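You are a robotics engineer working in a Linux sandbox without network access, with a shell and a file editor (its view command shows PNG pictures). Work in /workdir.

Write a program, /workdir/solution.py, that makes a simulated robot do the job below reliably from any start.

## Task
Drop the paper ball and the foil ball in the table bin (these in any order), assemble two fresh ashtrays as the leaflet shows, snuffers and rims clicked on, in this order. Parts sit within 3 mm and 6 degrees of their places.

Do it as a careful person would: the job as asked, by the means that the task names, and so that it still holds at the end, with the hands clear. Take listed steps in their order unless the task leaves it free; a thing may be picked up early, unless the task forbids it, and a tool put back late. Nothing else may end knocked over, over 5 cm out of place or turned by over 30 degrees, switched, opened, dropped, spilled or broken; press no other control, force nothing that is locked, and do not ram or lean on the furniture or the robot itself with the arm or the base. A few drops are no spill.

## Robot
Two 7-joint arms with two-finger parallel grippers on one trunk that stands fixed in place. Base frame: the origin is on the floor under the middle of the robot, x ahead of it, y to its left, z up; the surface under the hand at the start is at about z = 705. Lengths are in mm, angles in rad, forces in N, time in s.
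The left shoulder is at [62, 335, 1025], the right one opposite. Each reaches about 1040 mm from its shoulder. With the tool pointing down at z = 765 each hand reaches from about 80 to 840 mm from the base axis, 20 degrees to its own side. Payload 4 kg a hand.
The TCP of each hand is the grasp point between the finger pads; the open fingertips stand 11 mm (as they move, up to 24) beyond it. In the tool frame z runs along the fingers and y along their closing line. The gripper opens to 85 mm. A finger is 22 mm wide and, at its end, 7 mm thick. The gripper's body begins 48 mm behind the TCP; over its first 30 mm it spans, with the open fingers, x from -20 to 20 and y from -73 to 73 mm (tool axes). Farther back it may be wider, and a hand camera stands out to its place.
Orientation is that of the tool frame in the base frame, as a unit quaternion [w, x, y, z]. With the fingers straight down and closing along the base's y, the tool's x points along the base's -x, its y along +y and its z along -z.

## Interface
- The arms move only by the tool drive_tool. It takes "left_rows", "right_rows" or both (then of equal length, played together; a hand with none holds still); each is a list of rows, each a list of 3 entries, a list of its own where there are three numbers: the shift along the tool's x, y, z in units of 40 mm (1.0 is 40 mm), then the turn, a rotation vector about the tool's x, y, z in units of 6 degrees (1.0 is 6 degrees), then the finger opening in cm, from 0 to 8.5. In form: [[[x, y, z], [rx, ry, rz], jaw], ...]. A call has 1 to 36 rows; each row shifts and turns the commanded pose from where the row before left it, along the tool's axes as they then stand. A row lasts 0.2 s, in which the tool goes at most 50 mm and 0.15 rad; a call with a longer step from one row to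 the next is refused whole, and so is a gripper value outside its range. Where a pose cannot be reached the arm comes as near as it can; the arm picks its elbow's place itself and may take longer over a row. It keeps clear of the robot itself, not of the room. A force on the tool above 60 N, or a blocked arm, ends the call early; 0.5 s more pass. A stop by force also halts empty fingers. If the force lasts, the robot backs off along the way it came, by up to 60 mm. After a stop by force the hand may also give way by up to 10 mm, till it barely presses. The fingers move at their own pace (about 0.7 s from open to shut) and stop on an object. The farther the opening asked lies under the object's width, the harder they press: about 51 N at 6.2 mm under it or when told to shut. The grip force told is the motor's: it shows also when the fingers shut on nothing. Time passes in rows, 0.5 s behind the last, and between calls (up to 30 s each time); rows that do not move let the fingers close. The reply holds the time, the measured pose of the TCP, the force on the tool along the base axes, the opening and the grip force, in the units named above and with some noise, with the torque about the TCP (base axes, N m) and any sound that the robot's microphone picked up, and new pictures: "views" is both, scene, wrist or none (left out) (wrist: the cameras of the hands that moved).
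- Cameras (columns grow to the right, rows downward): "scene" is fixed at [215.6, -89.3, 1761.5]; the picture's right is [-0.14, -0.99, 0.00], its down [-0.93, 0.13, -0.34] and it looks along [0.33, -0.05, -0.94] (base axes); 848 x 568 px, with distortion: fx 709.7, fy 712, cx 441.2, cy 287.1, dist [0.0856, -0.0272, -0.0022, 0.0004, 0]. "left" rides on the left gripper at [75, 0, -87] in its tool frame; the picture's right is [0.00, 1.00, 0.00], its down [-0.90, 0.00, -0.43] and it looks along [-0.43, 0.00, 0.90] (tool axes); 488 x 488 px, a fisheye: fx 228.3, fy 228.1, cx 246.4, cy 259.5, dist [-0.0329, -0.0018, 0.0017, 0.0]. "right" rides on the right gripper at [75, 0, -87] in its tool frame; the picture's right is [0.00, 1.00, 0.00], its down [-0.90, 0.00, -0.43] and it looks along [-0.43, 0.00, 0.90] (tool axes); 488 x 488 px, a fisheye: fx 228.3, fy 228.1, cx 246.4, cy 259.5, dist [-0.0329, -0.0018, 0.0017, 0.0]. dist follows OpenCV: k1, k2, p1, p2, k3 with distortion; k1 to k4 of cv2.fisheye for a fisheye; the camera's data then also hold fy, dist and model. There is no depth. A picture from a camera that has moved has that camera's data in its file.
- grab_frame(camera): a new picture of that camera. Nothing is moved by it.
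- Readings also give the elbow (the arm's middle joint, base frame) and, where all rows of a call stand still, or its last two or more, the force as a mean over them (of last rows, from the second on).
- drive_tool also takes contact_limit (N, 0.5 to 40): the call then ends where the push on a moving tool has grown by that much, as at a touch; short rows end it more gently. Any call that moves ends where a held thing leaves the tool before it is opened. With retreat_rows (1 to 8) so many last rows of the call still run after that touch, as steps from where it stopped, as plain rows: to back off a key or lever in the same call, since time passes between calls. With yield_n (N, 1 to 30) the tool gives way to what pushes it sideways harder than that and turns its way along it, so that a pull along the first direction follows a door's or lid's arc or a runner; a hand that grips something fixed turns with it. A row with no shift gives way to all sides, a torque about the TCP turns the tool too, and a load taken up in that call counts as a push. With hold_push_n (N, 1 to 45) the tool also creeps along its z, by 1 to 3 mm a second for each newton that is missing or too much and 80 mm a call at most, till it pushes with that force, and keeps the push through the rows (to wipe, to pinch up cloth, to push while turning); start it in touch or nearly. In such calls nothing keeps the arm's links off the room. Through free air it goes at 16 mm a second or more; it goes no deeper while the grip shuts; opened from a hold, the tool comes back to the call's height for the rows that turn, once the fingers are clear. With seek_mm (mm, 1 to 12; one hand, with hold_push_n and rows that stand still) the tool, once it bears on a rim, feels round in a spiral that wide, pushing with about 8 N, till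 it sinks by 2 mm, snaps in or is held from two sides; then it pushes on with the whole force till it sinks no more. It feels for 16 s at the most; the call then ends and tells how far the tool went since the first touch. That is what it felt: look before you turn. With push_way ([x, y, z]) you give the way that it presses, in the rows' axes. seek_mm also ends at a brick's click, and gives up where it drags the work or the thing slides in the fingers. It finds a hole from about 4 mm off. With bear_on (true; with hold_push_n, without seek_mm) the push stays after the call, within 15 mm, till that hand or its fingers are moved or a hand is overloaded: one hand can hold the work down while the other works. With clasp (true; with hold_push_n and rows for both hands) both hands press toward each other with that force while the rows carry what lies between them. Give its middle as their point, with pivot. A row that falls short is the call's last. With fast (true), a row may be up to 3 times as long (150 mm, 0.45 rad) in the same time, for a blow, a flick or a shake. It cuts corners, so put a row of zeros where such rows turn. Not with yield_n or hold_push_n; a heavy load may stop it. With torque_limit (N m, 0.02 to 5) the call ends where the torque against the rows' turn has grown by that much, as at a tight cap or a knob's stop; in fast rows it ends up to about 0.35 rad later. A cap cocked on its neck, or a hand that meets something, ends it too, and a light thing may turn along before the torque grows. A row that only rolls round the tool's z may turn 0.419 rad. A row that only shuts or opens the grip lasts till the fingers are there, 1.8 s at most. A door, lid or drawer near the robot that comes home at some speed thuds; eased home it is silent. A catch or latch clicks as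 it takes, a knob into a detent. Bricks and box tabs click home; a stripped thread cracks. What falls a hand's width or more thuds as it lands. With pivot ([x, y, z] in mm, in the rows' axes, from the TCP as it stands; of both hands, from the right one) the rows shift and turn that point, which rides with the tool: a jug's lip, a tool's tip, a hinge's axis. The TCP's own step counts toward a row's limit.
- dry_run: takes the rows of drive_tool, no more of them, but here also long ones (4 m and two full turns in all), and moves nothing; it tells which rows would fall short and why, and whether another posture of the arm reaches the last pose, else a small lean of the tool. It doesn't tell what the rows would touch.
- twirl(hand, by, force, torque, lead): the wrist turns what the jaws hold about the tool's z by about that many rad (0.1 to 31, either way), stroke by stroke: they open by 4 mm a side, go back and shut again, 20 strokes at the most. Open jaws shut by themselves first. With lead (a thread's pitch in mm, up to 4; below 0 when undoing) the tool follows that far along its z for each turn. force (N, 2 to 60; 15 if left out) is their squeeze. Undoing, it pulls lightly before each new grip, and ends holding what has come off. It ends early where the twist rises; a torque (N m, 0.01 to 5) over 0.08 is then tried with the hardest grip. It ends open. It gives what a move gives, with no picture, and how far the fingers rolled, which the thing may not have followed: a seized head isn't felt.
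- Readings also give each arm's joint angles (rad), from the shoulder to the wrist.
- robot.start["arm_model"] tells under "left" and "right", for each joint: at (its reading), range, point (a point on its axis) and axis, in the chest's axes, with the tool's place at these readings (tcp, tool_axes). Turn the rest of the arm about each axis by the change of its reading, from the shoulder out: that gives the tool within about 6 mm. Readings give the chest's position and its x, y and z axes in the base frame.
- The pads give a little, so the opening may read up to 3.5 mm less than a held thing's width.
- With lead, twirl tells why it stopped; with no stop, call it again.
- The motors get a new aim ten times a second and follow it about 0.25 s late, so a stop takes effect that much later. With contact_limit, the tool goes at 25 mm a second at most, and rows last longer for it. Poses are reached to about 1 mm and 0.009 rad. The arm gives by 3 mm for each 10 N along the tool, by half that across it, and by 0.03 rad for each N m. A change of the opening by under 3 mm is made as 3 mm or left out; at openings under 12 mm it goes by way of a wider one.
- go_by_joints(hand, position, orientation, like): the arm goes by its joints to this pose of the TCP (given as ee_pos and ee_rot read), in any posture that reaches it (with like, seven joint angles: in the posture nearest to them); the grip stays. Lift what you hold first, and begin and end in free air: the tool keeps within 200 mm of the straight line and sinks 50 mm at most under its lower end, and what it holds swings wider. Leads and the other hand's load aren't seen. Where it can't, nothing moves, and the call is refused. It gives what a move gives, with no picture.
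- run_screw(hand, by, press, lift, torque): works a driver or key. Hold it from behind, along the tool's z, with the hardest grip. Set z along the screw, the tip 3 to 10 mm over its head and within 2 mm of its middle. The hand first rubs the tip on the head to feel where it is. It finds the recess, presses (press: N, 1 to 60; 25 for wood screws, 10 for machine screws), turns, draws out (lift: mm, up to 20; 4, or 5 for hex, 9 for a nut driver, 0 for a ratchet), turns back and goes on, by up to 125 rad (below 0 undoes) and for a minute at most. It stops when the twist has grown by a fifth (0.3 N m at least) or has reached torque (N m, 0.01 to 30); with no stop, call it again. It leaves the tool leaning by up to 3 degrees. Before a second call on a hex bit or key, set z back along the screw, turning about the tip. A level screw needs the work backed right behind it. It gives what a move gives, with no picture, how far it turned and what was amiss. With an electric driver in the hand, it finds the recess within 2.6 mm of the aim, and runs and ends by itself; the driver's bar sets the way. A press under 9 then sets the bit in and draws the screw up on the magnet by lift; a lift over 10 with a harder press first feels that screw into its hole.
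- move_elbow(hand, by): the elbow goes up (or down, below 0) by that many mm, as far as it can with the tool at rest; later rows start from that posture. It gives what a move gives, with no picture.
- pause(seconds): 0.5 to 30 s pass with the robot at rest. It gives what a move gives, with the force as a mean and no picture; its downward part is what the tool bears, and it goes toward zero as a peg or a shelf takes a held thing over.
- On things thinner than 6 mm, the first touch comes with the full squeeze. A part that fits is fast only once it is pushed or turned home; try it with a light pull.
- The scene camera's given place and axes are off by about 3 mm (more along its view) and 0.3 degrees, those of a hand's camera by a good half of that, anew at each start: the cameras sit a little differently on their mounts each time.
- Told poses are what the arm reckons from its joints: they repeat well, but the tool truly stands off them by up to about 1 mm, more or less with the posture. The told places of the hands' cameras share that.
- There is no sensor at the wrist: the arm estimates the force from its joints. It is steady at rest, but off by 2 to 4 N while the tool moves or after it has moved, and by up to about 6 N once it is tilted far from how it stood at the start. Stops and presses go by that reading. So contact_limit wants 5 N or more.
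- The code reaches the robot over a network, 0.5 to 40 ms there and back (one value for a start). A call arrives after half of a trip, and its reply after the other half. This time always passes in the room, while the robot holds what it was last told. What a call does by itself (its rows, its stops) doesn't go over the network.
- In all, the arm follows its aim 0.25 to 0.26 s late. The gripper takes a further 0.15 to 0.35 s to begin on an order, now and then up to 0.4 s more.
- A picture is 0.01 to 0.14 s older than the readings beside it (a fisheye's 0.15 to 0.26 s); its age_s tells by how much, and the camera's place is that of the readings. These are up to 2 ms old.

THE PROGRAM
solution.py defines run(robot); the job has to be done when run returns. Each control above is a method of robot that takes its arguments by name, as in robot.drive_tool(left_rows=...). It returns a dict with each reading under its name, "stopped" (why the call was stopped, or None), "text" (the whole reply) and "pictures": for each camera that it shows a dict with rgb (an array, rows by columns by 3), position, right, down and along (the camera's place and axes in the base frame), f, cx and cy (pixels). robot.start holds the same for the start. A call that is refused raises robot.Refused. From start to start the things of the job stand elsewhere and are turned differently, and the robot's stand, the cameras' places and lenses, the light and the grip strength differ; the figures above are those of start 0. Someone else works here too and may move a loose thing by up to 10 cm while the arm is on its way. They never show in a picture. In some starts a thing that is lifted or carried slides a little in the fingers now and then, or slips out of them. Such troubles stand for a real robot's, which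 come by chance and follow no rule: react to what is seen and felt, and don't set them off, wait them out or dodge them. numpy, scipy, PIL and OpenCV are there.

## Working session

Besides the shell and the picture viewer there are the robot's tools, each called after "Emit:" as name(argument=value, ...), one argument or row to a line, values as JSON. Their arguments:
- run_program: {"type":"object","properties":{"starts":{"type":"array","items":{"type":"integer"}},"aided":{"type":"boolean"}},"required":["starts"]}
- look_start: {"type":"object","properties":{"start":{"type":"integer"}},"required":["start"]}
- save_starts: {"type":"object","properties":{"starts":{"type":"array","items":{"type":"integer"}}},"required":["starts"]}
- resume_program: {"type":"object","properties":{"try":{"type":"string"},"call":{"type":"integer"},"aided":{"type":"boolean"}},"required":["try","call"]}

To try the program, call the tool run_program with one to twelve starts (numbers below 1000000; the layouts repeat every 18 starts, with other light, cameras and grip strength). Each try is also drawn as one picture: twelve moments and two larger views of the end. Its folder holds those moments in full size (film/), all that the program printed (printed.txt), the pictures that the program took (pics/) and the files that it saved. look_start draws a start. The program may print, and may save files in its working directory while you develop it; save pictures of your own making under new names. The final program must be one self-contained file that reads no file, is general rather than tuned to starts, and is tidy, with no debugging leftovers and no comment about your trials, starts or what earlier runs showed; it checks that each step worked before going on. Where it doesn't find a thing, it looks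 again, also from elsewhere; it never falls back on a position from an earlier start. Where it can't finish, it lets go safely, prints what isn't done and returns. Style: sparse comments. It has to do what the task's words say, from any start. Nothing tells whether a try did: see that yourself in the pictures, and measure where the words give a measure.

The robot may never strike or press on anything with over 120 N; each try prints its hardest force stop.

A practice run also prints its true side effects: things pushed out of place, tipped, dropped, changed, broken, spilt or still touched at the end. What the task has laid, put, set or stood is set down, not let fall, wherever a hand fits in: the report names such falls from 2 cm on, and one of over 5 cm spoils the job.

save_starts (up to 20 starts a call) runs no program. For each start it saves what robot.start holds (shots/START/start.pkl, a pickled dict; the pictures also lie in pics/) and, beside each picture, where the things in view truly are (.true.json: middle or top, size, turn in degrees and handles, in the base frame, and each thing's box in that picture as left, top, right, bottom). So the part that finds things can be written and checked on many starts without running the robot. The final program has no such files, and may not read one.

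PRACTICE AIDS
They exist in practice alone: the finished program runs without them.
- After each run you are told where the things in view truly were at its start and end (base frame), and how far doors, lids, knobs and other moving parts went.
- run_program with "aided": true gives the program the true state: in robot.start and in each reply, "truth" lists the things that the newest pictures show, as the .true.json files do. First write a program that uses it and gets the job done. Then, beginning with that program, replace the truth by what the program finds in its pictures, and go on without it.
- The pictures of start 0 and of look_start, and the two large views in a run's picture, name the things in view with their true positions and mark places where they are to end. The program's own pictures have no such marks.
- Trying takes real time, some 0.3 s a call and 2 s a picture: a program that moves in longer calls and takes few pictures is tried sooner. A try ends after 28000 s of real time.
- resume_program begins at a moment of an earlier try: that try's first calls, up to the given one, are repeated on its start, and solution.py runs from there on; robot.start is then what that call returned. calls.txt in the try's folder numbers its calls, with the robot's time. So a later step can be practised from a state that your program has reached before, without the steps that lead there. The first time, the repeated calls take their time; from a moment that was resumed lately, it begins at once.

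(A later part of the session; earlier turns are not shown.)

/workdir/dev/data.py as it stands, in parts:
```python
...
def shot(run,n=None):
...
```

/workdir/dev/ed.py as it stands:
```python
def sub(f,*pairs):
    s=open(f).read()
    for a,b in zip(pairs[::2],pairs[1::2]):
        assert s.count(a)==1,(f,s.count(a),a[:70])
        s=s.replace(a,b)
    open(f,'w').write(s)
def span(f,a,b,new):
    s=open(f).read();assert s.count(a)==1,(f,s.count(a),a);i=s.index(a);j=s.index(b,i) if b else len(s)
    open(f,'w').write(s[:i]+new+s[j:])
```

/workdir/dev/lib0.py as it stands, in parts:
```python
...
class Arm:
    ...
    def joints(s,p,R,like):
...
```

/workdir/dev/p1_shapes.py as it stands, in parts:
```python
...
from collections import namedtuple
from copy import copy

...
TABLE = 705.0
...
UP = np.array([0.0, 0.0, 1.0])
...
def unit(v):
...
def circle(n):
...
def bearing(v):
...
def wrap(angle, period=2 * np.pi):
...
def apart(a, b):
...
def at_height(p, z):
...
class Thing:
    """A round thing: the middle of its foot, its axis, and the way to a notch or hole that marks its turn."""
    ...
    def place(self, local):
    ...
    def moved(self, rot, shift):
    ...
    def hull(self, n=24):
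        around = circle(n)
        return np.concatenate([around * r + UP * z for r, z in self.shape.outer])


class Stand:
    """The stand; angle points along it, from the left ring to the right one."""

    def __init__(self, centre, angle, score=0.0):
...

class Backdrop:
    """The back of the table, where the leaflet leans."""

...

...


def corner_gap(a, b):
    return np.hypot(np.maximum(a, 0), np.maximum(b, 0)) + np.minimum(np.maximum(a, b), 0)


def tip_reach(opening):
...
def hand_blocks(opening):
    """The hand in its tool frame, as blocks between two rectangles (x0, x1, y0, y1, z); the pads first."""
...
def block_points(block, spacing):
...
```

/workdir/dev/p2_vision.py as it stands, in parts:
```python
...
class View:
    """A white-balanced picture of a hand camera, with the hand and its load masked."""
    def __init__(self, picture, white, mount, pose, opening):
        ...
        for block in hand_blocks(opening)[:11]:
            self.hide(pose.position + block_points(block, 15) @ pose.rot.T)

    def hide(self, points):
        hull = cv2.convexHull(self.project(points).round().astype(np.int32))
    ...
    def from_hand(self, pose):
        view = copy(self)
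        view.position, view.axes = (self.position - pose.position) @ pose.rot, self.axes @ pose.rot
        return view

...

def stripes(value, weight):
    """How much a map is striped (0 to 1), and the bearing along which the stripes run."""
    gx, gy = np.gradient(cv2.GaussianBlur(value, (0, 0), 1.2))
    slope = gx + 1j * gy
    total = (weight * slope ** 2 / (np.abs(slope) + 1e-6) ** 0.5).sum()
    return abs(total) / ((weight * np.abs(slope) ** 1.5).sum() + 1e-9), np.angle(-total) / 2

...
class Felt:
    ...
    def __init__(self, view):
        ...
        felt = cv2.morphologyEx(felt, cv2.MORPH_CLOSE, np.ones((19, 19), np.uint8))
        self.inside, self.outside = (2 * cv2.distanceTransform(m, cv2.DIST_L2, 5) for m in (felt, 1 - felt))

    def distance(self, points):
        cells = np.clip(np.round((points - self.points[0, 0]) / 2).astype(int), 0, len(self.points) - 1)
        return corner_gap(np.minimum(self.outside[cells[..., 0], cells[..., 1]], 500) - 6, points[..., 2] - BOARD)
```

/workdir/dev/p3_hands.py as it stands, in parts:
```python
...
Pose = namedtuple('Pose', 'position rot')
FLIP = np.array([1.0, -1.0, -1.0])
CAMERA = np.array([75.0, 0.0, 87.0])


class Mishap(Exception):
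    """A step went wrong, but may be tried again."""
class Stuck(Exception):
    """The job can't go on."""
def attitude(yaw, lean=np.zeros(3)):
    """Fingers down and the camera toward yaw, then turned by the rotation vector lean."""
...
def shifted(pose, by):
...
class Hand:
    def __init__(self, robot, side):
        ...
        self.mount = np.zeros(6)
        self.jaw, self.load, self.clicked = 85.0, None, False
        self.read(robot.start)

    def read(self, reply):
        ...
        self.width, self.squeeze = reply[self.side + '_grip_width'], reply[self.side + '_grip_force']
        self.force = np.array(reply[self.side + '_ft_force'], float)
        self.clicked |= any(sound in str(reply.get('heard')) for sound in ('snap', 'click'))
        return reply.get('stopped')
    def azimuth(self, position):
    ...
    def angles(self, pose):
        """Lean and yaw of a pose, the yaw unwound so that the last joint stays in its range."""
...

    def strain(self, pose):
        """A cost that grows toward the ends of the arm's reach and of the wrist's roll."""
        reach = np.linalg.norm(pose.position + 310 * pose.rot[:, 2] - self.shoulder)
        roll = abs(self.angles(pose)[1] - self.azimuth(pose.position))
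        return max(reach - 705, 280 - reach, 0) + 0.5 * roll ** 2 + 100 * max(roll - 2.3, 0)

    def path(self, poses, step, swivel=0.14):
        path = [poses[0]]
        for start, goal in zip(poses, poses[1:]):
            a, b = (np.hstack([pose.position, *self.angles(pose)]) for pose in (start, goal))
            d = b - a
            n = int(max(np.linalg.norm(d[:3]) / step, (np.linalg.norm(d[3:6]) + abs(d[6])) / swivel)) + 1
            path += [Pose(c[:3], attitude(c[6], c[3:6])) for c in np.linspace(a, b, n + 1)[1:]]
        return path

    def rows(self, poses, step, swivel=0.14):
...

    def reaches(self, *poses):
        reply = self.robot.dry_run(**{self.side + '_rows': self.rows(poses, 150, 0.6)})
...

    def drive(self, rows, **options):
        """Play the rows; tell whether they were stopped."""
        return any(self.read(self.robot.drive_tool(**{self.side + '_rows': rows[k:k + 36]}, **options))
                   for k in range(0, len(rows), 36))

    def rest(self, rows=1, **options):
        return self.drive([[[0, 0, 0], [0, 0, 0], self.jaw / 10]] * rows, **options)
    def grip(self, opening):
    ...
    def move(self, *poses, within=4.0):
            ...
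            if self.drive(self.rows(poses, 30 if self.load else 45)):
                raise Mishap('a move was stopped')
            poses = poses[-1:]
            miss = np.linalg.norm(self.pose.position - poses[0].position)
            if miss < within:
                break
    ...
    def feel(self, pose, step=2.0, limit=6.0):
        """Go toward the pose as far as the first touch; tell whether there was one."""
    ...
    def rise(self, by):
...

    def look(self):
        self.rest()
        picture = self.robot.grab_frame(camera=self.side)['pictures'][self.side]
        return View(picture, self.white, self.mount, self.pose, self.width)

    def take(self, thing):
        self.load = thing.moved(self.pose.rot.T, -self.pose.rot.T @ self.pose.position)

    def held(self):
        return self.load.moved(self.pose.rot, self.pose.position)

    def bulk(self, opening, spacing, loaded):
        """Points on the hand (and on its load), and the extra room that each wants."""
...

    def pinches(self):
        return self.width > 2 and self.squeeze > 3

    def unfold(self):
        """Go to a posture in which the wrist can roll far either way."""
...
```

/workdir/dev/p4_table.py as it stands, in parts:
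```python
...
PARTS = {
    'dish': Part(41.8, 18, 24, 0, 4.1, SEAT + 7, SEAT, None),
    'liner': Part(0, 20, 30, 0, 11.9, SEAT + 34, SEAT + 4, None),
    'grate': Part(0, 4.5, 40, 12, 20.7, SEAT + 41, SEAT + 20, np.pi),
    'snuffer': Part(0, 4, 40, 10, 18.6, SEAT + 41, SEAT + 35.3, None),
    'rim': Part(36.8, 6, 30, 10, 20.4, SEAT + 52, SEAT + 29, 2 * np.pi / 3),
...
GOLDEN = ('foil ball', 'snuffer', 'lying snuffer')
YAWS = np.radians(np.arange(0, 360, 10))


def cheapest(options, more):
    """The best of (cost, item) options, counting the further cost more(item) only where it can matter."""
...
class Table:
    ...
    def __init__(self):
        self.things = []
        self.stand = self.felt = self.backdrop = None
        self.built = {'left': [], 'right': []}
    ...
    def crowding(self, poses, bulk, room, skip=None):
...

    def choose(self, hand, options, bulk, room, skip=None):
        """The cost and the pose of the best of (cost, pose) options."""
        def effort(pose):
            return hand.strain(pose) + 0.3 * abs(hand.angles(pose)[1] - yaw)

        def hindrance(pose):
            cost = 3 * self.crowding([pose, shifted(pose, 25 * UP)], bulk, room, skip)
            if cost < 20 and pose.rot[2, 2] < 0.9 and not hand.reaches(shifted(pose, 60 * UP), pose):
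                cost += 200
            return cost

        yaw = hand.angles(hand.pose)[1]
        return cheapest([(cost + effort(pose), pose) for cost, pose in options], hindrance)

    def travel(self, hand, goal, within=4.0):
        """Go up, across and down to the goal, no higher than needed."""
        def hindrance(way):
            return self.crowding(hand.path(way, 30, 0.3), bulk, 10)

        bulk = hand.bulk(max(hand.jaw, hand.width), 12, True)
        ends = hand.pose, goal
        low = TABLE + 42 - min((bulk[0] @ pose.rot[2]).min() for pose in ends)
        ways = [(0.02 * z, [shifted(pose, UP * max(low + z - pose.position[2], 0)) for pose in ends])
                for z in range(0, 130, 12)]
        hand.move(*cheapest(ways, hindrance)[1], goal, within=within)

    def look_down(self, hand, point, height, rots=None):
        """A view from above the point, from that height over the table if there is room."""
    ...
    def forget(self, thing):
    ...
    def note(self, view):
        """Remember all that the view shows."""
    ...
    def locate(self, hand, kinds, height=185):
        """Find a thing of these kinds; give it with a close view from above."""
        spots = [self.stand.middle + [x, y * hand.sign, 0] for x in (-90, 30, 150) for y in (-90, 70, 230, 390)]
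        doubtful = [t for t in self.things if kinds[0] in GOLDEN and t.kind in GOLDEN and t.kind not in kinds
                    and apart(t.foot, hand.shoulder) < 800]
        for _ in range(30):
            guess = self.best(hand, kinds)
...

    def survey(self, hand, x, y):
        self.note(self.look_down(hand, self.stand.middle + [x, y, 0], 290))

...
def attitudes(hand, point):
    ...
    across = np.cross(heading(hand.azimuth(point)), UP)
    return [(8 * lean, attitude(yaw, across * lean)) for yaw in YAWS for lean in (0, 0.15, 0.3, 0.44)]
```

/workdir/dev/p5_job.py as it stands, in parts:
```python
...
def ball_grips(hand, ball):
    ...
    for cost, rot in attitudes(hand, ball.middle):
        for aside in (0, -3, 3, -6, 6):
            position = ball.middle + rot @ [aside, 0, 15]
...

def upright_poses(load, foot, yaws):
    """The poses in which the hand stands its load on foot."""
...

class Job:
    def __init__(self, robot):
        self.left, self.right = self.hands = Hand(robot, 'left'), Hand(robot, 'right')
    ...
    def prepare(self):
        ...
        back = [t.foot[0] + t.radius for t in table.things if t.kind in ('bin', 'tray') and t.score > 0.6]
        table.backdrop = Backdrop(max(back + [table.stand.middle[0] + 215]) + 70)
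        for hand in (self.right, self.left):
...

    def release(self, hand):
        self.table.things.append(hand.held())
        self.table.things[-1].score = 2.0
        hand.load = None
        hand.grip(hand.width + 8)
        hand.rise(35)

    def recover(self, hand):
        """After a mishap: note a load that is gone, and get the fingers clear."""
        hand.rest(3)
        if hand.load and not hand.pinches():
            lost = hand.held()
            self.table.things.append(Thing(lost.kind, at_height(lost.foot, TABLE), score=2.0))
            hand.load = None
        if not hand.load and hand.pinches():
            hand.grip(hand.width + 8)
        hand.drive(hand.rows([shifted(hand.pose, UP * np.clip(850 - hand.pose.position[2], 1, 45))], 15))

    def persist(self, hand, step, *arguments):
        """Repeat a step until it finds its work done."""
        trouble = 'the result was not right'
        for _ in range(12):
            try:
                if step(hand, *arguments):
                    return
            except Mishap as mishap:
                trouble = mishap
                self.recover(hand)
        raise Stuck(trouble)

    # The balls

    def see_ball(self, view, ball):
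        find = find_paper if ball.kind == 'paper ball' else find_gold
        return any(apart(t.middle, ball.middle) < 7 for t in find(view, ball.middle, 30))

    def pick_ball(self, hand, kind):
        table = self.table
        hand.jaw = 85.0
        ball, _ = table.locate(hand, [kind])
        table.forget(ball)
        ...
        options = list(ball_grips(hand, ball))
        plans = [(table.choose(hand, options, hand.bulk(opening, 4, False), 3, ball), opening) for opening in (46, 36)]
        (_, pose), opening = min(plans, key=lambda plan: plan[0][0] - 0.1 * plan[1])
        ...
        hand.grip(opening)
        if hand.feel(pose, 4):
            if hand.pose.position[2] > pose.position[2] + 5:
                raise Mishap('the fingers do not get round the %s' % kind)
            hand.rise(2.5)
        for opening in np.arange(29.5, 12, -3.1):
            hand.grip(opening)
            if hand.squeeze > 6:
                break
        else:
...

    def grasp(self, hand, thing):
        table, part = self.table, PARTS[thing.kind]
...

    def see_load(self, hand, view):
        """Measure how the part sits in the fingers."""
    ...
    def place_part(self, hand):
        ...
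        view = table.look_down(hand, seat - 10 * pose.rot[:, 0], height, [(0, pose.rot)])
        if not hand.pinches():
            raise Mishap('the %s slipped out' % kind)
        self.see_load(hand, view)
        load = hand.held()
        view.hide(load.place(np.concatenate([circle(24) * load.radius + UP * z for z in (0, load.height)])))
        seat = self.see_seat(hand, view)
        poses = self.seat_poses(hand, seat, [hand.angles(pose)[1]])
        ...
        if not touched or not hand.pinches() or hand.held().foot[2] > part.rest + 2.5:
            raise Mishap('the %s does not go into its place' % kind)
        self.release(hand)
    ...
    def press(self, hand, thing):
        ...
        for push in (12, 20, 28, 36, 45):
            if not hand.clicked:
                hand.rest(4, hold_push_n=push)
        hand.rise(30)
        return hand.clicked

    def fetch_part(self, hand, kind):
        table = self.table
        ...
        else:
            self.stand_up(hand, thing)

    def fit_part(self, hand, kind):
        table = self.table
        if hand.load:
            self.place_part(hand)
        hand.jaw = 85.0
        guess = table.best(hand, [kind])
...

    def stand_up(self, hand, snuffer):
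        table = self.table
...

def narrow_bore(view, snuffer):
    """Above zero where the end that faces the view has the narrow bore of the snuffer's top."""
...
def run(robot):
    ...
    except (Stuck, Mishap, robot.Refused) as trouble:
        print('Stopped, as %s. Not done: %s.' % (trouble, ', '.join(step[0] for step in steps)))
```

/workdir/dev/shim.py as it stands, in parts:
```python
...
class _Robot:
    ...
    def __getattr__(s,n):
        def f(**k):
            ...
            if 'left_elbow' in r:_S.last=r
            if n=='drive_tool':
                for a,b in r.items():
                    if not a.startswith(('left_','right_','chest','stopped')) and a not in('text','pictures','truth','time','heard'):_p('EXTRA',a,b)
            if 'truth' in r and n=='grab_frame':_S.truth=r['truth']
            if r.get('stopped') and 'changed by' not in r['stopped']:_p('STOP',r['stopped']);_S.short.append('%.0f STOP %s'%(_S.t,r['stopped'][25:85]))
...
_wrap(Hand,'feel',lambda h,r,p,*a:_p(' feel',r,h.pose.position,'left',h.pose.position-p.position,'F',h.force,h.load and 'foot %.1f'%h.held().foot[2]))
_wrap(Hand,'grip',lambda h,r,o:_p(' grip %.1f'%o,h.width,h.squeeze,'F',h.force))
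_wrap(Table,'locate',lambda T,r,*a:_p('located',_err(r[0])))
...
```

```bash
cd /workdir/dev && python3 - <<'P'
from ed import *
span('p1_shapes.py','class Backdrop:','def corner_gap','''class Bounds:
    """The room that the hands keep to: before the leaning leaflet, and near the work to either side."""

    def __init__(self, back, middle):
        self.back, self.middle = back, middle

    def distance(self, points):
        x, y, z = np.moveaxis(points, -1, 0)
        return np.minimum(self.back + 0.15 * (z - TABLE) - x, 600 - np.abs(y - self.middle))


''')
sub('p1_shapes.py','''        return np.concatenate([around * r + UP * z for r, z in self.shape.outer])
''','''        return np.concatenate([around * r + UP * z for r, z in self.shape.outer])

    def cage(self):
        return self.place(np.concatenate([circle(24) * self.radius * k + UP * z
                                          for k in (0.3, 0.65, 1) for z in (0, self.height)]))
''')
sub('p2_vision.py','''[:most]




def stripes''','''[:most]


def stripes''',
'''            self.hide(pose.position + block_points(block, 15) @ pose.rot.T)
''','''            self.hide(pose.position + block_points(block, 15) @ pose.rot.T)
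        self.past_fingers = self.clear.copy()
''',
'''        view = copy(self)
''','''        """The view in the frame of the hand, with its load in sight."""
        view = copy(self)
        view.clear = self.past_fingers
''',
'''        self.inside, self.outside = (2 * cv2.distanceTransform(m, cv2.DIST_L2, 5) for m in (felt, 1 - felt))
''','''        self.inside, self.outside = (2 * np.minimum(cv2.distanceTransform(m, cv2.DIST_L2, 5), 250)
                                     for m in (felt, 1 - felt))

    def free_spots(self, radius):
        """Places with room for a thing of that radius, and some to spare."""
        return self.points[::8, ::8][self.inside[::8, ::8] > np.clip(0.7 * self.inside.max(), radius, radius + 25)]
''',
'''corner_gap(np.minimum(self.outside[cells[..., 0], cells[..., 1]], 500) - 6,''','''corner_gap(self.outside[cells[..., 0], cells[..., 1]] - 6,''')

f='p3_hands.py'
sub(f,'''CAMERA = np.array([75.0, 0.0, 87.0])
''','''CAMERA = np.array([75.0, 0.0, 87.0])
UPPER_ARM, FOREARM, WRIST = 421.0, 314.0, 310.0
''',
'''        self.jaw, self.load, self.clicked = 85.0, None, False
''','''        self.jaw, self.load, self.misfits, self.clicked = 85.0, None, 0, False
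        self.chosen, self.failed = [], []
''',
'''        self.force = np.array(reply[self.side + '_ft_force'], float)
''','''        self.joints = reply[self.side + '_joint angles']
''')
span(f,'    def strain(','    def path(','''    def strain(self, pose):
        """A cost that grows toward the ends of the reach and of the wrist's joints, with the elbow up."""
        arm = pose.position + WRIST * pose.rot[:, 2] - self.shoulder
        reach = np.linalg.norm(arm)
        corner = np.arccos(np.clip((reach ** 2 + FOREARM ** 2 - UPPER_ARM ** 2) / (2 * reach * FOREARM), -1, 1))
        forearm = Rotation.from_euler('ZY', [bearing(arm), corner - np.arcsin(arm[2] / reach)]).as_matrix()
        back, aside, bent = pose.rot[:, 2] @ forearm
        hinge = pose.rot.T @ forearm @ [0, abs(bent) + 0.05, -aside]
        roll = self.angles(pose)[1] - self.azimuth(pose.position)
        roll = abs(roll + wrap(np.arctan2(hinge[0], hinge[1]) - roll))
        flipping = min(3 * abs(aside), 0.6 * abs(aside) - bent)
        beyond = np.maximum([roll - 2.3, back - 0.25, flipping], 0).sum()
        return max(reach - 705, 300 - reach, 0) + 0.5 * roll ** 2 + 100 * beyond

''')
span(f,'    def reaches(','    def rest(','''    def drive(self, rows, **options):
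        """Play the rows; tell whether they were stopped."""
        return any(self.read(self.robot.drive_tool(**{self.side + '_rows': rows[k:k + 36]}, **options))
                   for k in range(0, len(rows), 36))

''')
sub(f,'''                raise Mishap('a move was stopped')
''','''                raise Mishap('a move was stopped')
            if self.load and not self.pinches():
                raise Mishap('the %s slipped out' % self.load.kind)
''',
'''    def look(self):
        self.rest()
        picture = self.robot.grab_frame(camera=self.side)['pictures'][self.side]
        return View(picture, self.white, self.mount, self.pose, self.width)
''','''    def back_off(self, by):
        self.drive(self.rows([shifted(self.pose, UP * by)], 15))

    def look(self):
        self.rest()
        picture = self.robot.grab_frame(camera=self.side)['pictures'][self.side]
        view = View(picture, self.white, self.mount, self.pose, self.width)
        if self.load:
            view.hide(self.held().cage())
        return view
''',
'''-self.pose.rot.T @ self.pose.position)
''','''-self.pose.rot.T @ self.pose.position)
        self.misfits = 0
''')
span(f,'    def bulk(','    def pinches','''    def bulk(self, opening, spacing, loaded=False):
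        """Points on the hand, between its pads and on its load, and the extra room that each wants."""
        blocks = hand_blocks(opening)
        sweep = [(-11, 11, -opening / 2, opening / 2, tip_reach(opening) - z) for z in (0, 5)]
        near = [block_points(b, spacing) for b in blocks[:4] + [sweep]]
        if loaded and self.load:
            near.append(self.load.cage())
        near, body = np.concatenate(near), np.concatenate([block_points(b, 16) for b in blocks[4:]])
        return np.concatenate([near, body]), np.repeat([0.0, 8.0], [len(near), len(body)])

''')
span(f,'    def unfold(',None,'''    def cramped(self):
        return self.pose.rot[2, 2] > 0.97 and abs(wrap(self.joints[4])) > 1.2

    def unfold(self):
        """Go to a posture in which the wrist can roll far either way."""
        for x, z in ((380, 1000), (440, 1050), (340, 1080)):
            try:
                self.read(self.robot.go_by_joints(hand=self.side, position=[x, 55 + 425 * self.sign, z],
                                                  orientation=[0, 1, 0, 0], like=[0, 0.5, 0, 1.5, 0, 1.2, 0]))
                return
            except self.robot.Refused:
                continue
        raise Stuck('the %s arm finds no working posture' % self.side)
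''')

f='p4_table.py'
s=open(f).read().replace('backdrop','bounds');open(f,'w').write(s)
span(f,'    def choose(','    def look_down','''    def choose(self, hand, options, bulk, room, skip=None):
        """The cost and the pose of the best of (cost, pose) options; those like one that failed come dearer."""
        def effort(pose):
            unlike = [apart(pose.position, p.position) / 40 + np.linalg.norm(pose.rot - p.rot) for p in hand.failed]
            return (hand.strain(pose) + 0.3 * abs(hand.angles(pose)[1] - yaw)
                    + sum(8 * max(1 - d, 0) for d in unlike))

        yaw = hand.angles(hand.pose)[1]
        cost, pose = cheapest([(cost + effort(pose), pose) for cost, pose in options],
                              lambda pose: 3 * self.crowding([pose, shifted(pose, 25 * UP)], bulk, room, skip))
        hand.chosen = [pose]
        return cost, pose

    def travel(self, hand, goal, within=4.0):
        """Go up, across and down to the goal, no higher than needed."""
        bulk = hand.bulk(max(hand.jaw, hand.width), 12, loaded=True)
        ends = hand.pose, goal
        low = TABLE + 42 - min((bulk[0] @ pose.rot[2]).min() for pose in ends)
        ways = []
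        for z in range(0, 160, 12):
            way = [shifted(pose, UP * max(low + z - pose.position[2], 0)) for pose in ends]
            ways.append((0.02 * z + 0.3 * max(map(hand.strain, hand.path(way, 60, 0.4))), way))
        _, way = cheapest(ways, lambda way: self.crowding(hand.path(way, 30, 0.3), bulk, 10))
        hand.move(*way, goal, within=within)

''')
sub(f,'''        spots = [self.stand.middle + [x, y * hand.sign, 0] for x in (-90, 30, 150) for y in (-90, 70, 230, 390)]
''','''        spots = [self.stand.middle + [x, y * hand.sign, 0] for x in (-80, 40, 160, 260)
                 for y in (-210, -60, 90, 240, 390)]
        spots = [spot for spot in spots if apart(spot, hand.shoulder) < 960]
''','for _ in range(30):','for _ in range(40):',
'''    def survey(self, hand, x, y):
        self.note(self.look_down(hand, self.stand.middle + [x, y, 0], 290))''','''    def survey(self, hand, x, y, height=290):
        self.note(self.look_down(hand, self.stand.middle + [x, y, 0], height))''',
'for lean in (0, 0.15, 0.3, 0.44)]','for lean in (0, 0.15, 0.3, 0.45, 0.7)]')

f='p5_job.py'
s=open(f).read().replace(', False)',')');open(f,'w').write(s)
sub(f,'for aside in (0, -3, 3, -6, 6):','for aside in (0, -3.5, 3.5, -7, 7):',
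'''def upright_poses(''','''def leaning_grip(snuffer, lean, yaw=0.0):
    """A grip on a lying snuffer with the wrist toward its top, so that the hand can stand it up."""
    rot = attitude(bearing(snuffer.axis) + yaw, np.cross(UP, snuffer.axis) * lean)
    tips = snuffer.middle + (11 * np.sin(lean) - 8.3) * UP + (11 * np.cos(lean) - 7.5) * snuffer.axis
    return Pose(tips + tip_reach(19) * rot[:, 2], rot)


def lying_grips(snuffer):
    yield 0, leaning_grip(snuffer, LEAN)
    yield 3, leaning_grip(snuffer, np.pi / 2 - LEAN, np.pi)
    for quarter in range(4):
        rot = attitude(bearing(snuffer.axis) + quarter * np.pi / 2)
        for depth in (7, 2, -3) if quarter % 2 else (7, 3):
            yield 18 - depth / 2, Pose(snuffer.middle + (tip_reach(19) - depth) * UP, rot)


def upright_poses(''',
'table.backdrop = Backdrop(max(back + [table.stand.middle[0] + 215]) + 70)','table.bounds = Bounds(max(back + [table.stand.middle[0] + 215]) + 70, table.stand.middle[1])')
span(f,'    def release(','    # The balls','''    def release(self, hand):
        self.table.things.append(hand.held())
        self.table.things[-1].score = 2.0
        hand.load = None
        hand.grip(hand.width + 8)
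        hand.rise(35)

    def set_down(self, hand):
        """Stand the load on a free patch of its board, or lay it there so that it can be stood up."""
        table, load = self.table, hand.load
        if not len(table.felt.free_spots(load.radius + 8)):
            table.survey(hand, 0, 280 * hand.sign, 220)
        spots = table.felt.free_spots(load.radius)
        if not len(spots):
            raise Stuck('there is no room to put the %s down' % load.kind)
        options, lays = [], {}
        for spot in spots:
            if load.tilt < 70:
                options += [(0, pose) for pose in upright_poses(load, spot, YAWS[::3])]
                continue
            for yaw in YAWS[::3]:
                rot = attitude(yaw)
                lay = Pose(spot + load.radius * UP - rot @ load.middle, rot)
                options.append((hand.strain(lay), leaning_grip(load.moved(rot, lay.position), LEAN)))
                lays[id(options[-1][1])] = lay
        _, pose = table.choose(hand, options, hand.bulk(34, 6), 1)
        pose = lays.get(id(pose), pose)
        table.travel(hand, shifted(pose, 15 * UP), 1.0)
        hand.feel(shifted(pose, -10 * UP), 1.5)
        self.release(hand)

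    def recover(self, hand):
        """After a mishap: note a load that is gone, and get the fingers clear."""
        hand.failed += hand.chosen
        hand.rest(3)
        if hand.load and not hand.pinches():
            lost = hand.held()
            self.table.things.append(Thing(lost.kind, at_height(lost.foot, TABLE), score=2.0))
            hand.load = None
        if not hand.load and hand.pinches():
            hand.grip(hand.width + 8)
        hand.back_off(np.clip(850 - hand.pose.position[2], 1, 45))

    def persist(self, hand, step, kind):
        """Repeat a step until it finds its work done."""
        trouble, hand.failed = 'the %s did not stay in its place' % kind, []
        for _ in range(20):
            try:
                if hand.cramped():
                    hand.rise(950 - hand.pose.position[2])
                    hand.unfold()
                if step(hand, kind):
                    return
            except Mishap as mishap:
                trouble = mishap
                self.recover(hand)
        raise Stuck(trouble)

    def give_up(self, hand):
        """Put down what the hand holds, and take it clear of the work."""
        with suppress(Stuck, Mishap, hand.robot.Refused):
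            self.recover(hand)
            if hand.load:
                self.set_down(hand)
        with suppress(Mishap, hand.robot.Refused):
            if hand.load:
                hand.feel(shifted(hand.pose, UP * (TABLE - hand.held().foot[2])), 5)
                self.release(hand)
            self.table.park(hand)

''')
sub(f,'''        for opening in np.arange(29.5, 12, -3.1):
            hand.grip(opening)
            if hand.squeeze > 6:
                break''','''        for opening in (22.5, 19.3, 16.1, 12.9):
            hand.grip(opening)
            if hand.squeeze > 14 and hand.width > opening + 2.8:
                break''',
'''        if not hand.pinches():
            raise Mishap('the %s slipped out' % kind)
        self.see_load(hand, view)
        load = hand.held()
        view.hide(load.place(np.concatenate([circle(24) * load.radius + UP * z for z in (0, load.height)])))
''','''        self.see_load(hand, view)
        view.hide(hand.held().cage())
''',
'''            raise Mishap('the %s does not go into its place' % kind)''','''            hand.misfits += 1
            raise Mishap('the %s does not go into its place' % kind)''',
'''        hand.rise(30)
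        return hand.clicked''','''        if not hand.clicked:
            hand.back_off(4)
            hand.feel(shifted(pose, -16 * UP))
            hand.drive(hand.rows([shifted(hand.pose, -16 * UP)], 0.8))  # the arm gives 3 mm for each 10 N
        hand.back_off(30)
        return hand.clicked''',
'''            self.stand_up(hand, thing)
''','''            self.pick_lying(hand, thing)
''',
'''        if hand.load:
            self.place_part(hand)
''','''        if hand.load and (hand.load.kind != kind or hand.misfits > 1):
            self.set_down(hand)
            return False
        if hand.load:
            self.place_part(hand)
''')
span(f,'    def stand_up(','def narrow_bore','''    def pick_lying(self, hand, snuffer):
        table = self.table
        axis = unit(at_height(self.top_end(hand, snuffer).axis, 0))
        table.forget(snuffer)
        snuffer = Thing(snuffer.kind, snuffer.middle - 9 * axis, axis, 1.0)
        table.things.append(snuffer)
        _, pose = table.choose(hand, lying_grips(snuffer), hand.bulk(34, 5), 1.5, snuffer)
        hand.jaw = 34.0
        table.travel(hand, shifted(pose, 35 * UP), 0.6)
        self.clasp(hand, pose, snuffer, PARTS['snuffer'])
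        hand.rise(35)


''')
span(f,'    def grasp(','    def see_load','''    def clasp(self, hand, pose, thing, part):
        reach_round(hand, pose, thing)
        hand.grip(part.squeeze)
        if abs(hand.width - part.width) > 2.5:
            raise Mishap('the %s was missed' % thing.kind)
        self.table.forget(thing)
        hand.take(thing)

    def grasp(self, hand, thing):
        table, part = self.table, PARTS[thing.kind]
        _, pose = table.choose(hand, part_grips(thing), hand.bulk(part.opening, 6), 4, thing)
        hand.jaw = part.opening
        table.travel(hand, shifted(pose, (thing.height - part.tips + 12) * thing.axis), 0.6)
        self.clasp(hand, pose, thing, part)
        x, y, z = hand.load.foot
        hand.load = Thing(thing.kind, [x, np.sign(y) * part.offset, z], mark=hand.load.mark)
        hand.rise(25)

''')
sub(f,'''        if hand.feel(pose, 4):
            if hand.pose.position[2] > pose.position[2] + 5:
                raise Mishap('the fingers do not get round the %s' % kind)
            hand.rise(2.5)
''','''        reach_round(hand, pose, ball)
''','''class Job:
''','''def reach_round(hand, pose, thing):
    if hand.feel(pose, 4, 6.5):
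        if np.linalg.norm(hand.pose.position - pose.position) > 4.5:
            raise Mishap('the fingers do not get round the %s' % thing.kind)
        hand.rise(2)


class Job:
''','''step[0] for step in steps)))''','''step[0] for step in steps)))
        for hand in job.hands:
            job.give_up(hand)''')
sub('p4_table.py','''YAWS = np.radians(np.arange(0, 360, 10))
''','''YAWS = np.radians(np.arange(0, 360, 10))
LEAN = np.radians(35)  # as far as a low hand can lean toward its camera
''')
sub('p1_shapes.py','from copy import copy','from contextlib import suppress\nfrom copy import copy')
f='shim.py'
span(f,"            if n=='drive_tool':","            if 'truth' in r and","""            if 'hold_push_n' in k or 'contact_limit' in k:
                h=[a for a in k if 'rows' in a][0][:-5];_S.F=np.array(r[h+'_ft_force'])
                if 'hold_push_n' in k:_p(' push',k['hold_push_n'],r[h+'_ee_pos'],_S.F)
""")
s=open(f).read().replace(",'F',h.force))","))").replace("h.force","_S.F");open(f,'w').write(s)
P
./build.sh; python3 -m pyflakes ../solution.py 2>/dev/null | head
python3 - <<'P'
import sys;sys.path.insert(0,'/workdir/dev')
from data import *
class R: start=pickle.load(open('/workdir/shots/0/start.pkl','rb'))
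h=Hand(R,'right')
for n in (49,51,55,56):
    s=shot('008_start20',n);t=time.time();print(h.strain(s.pose),time.time()-t)
P
```

```text
1462 lines
0.00337188273385557 0.0006258487701416016
0.019305739131645756 0.0003762245178222656
0.1846848890233664 0.00039768218994140625
120.89432725521522 0.00035262107849121094
```

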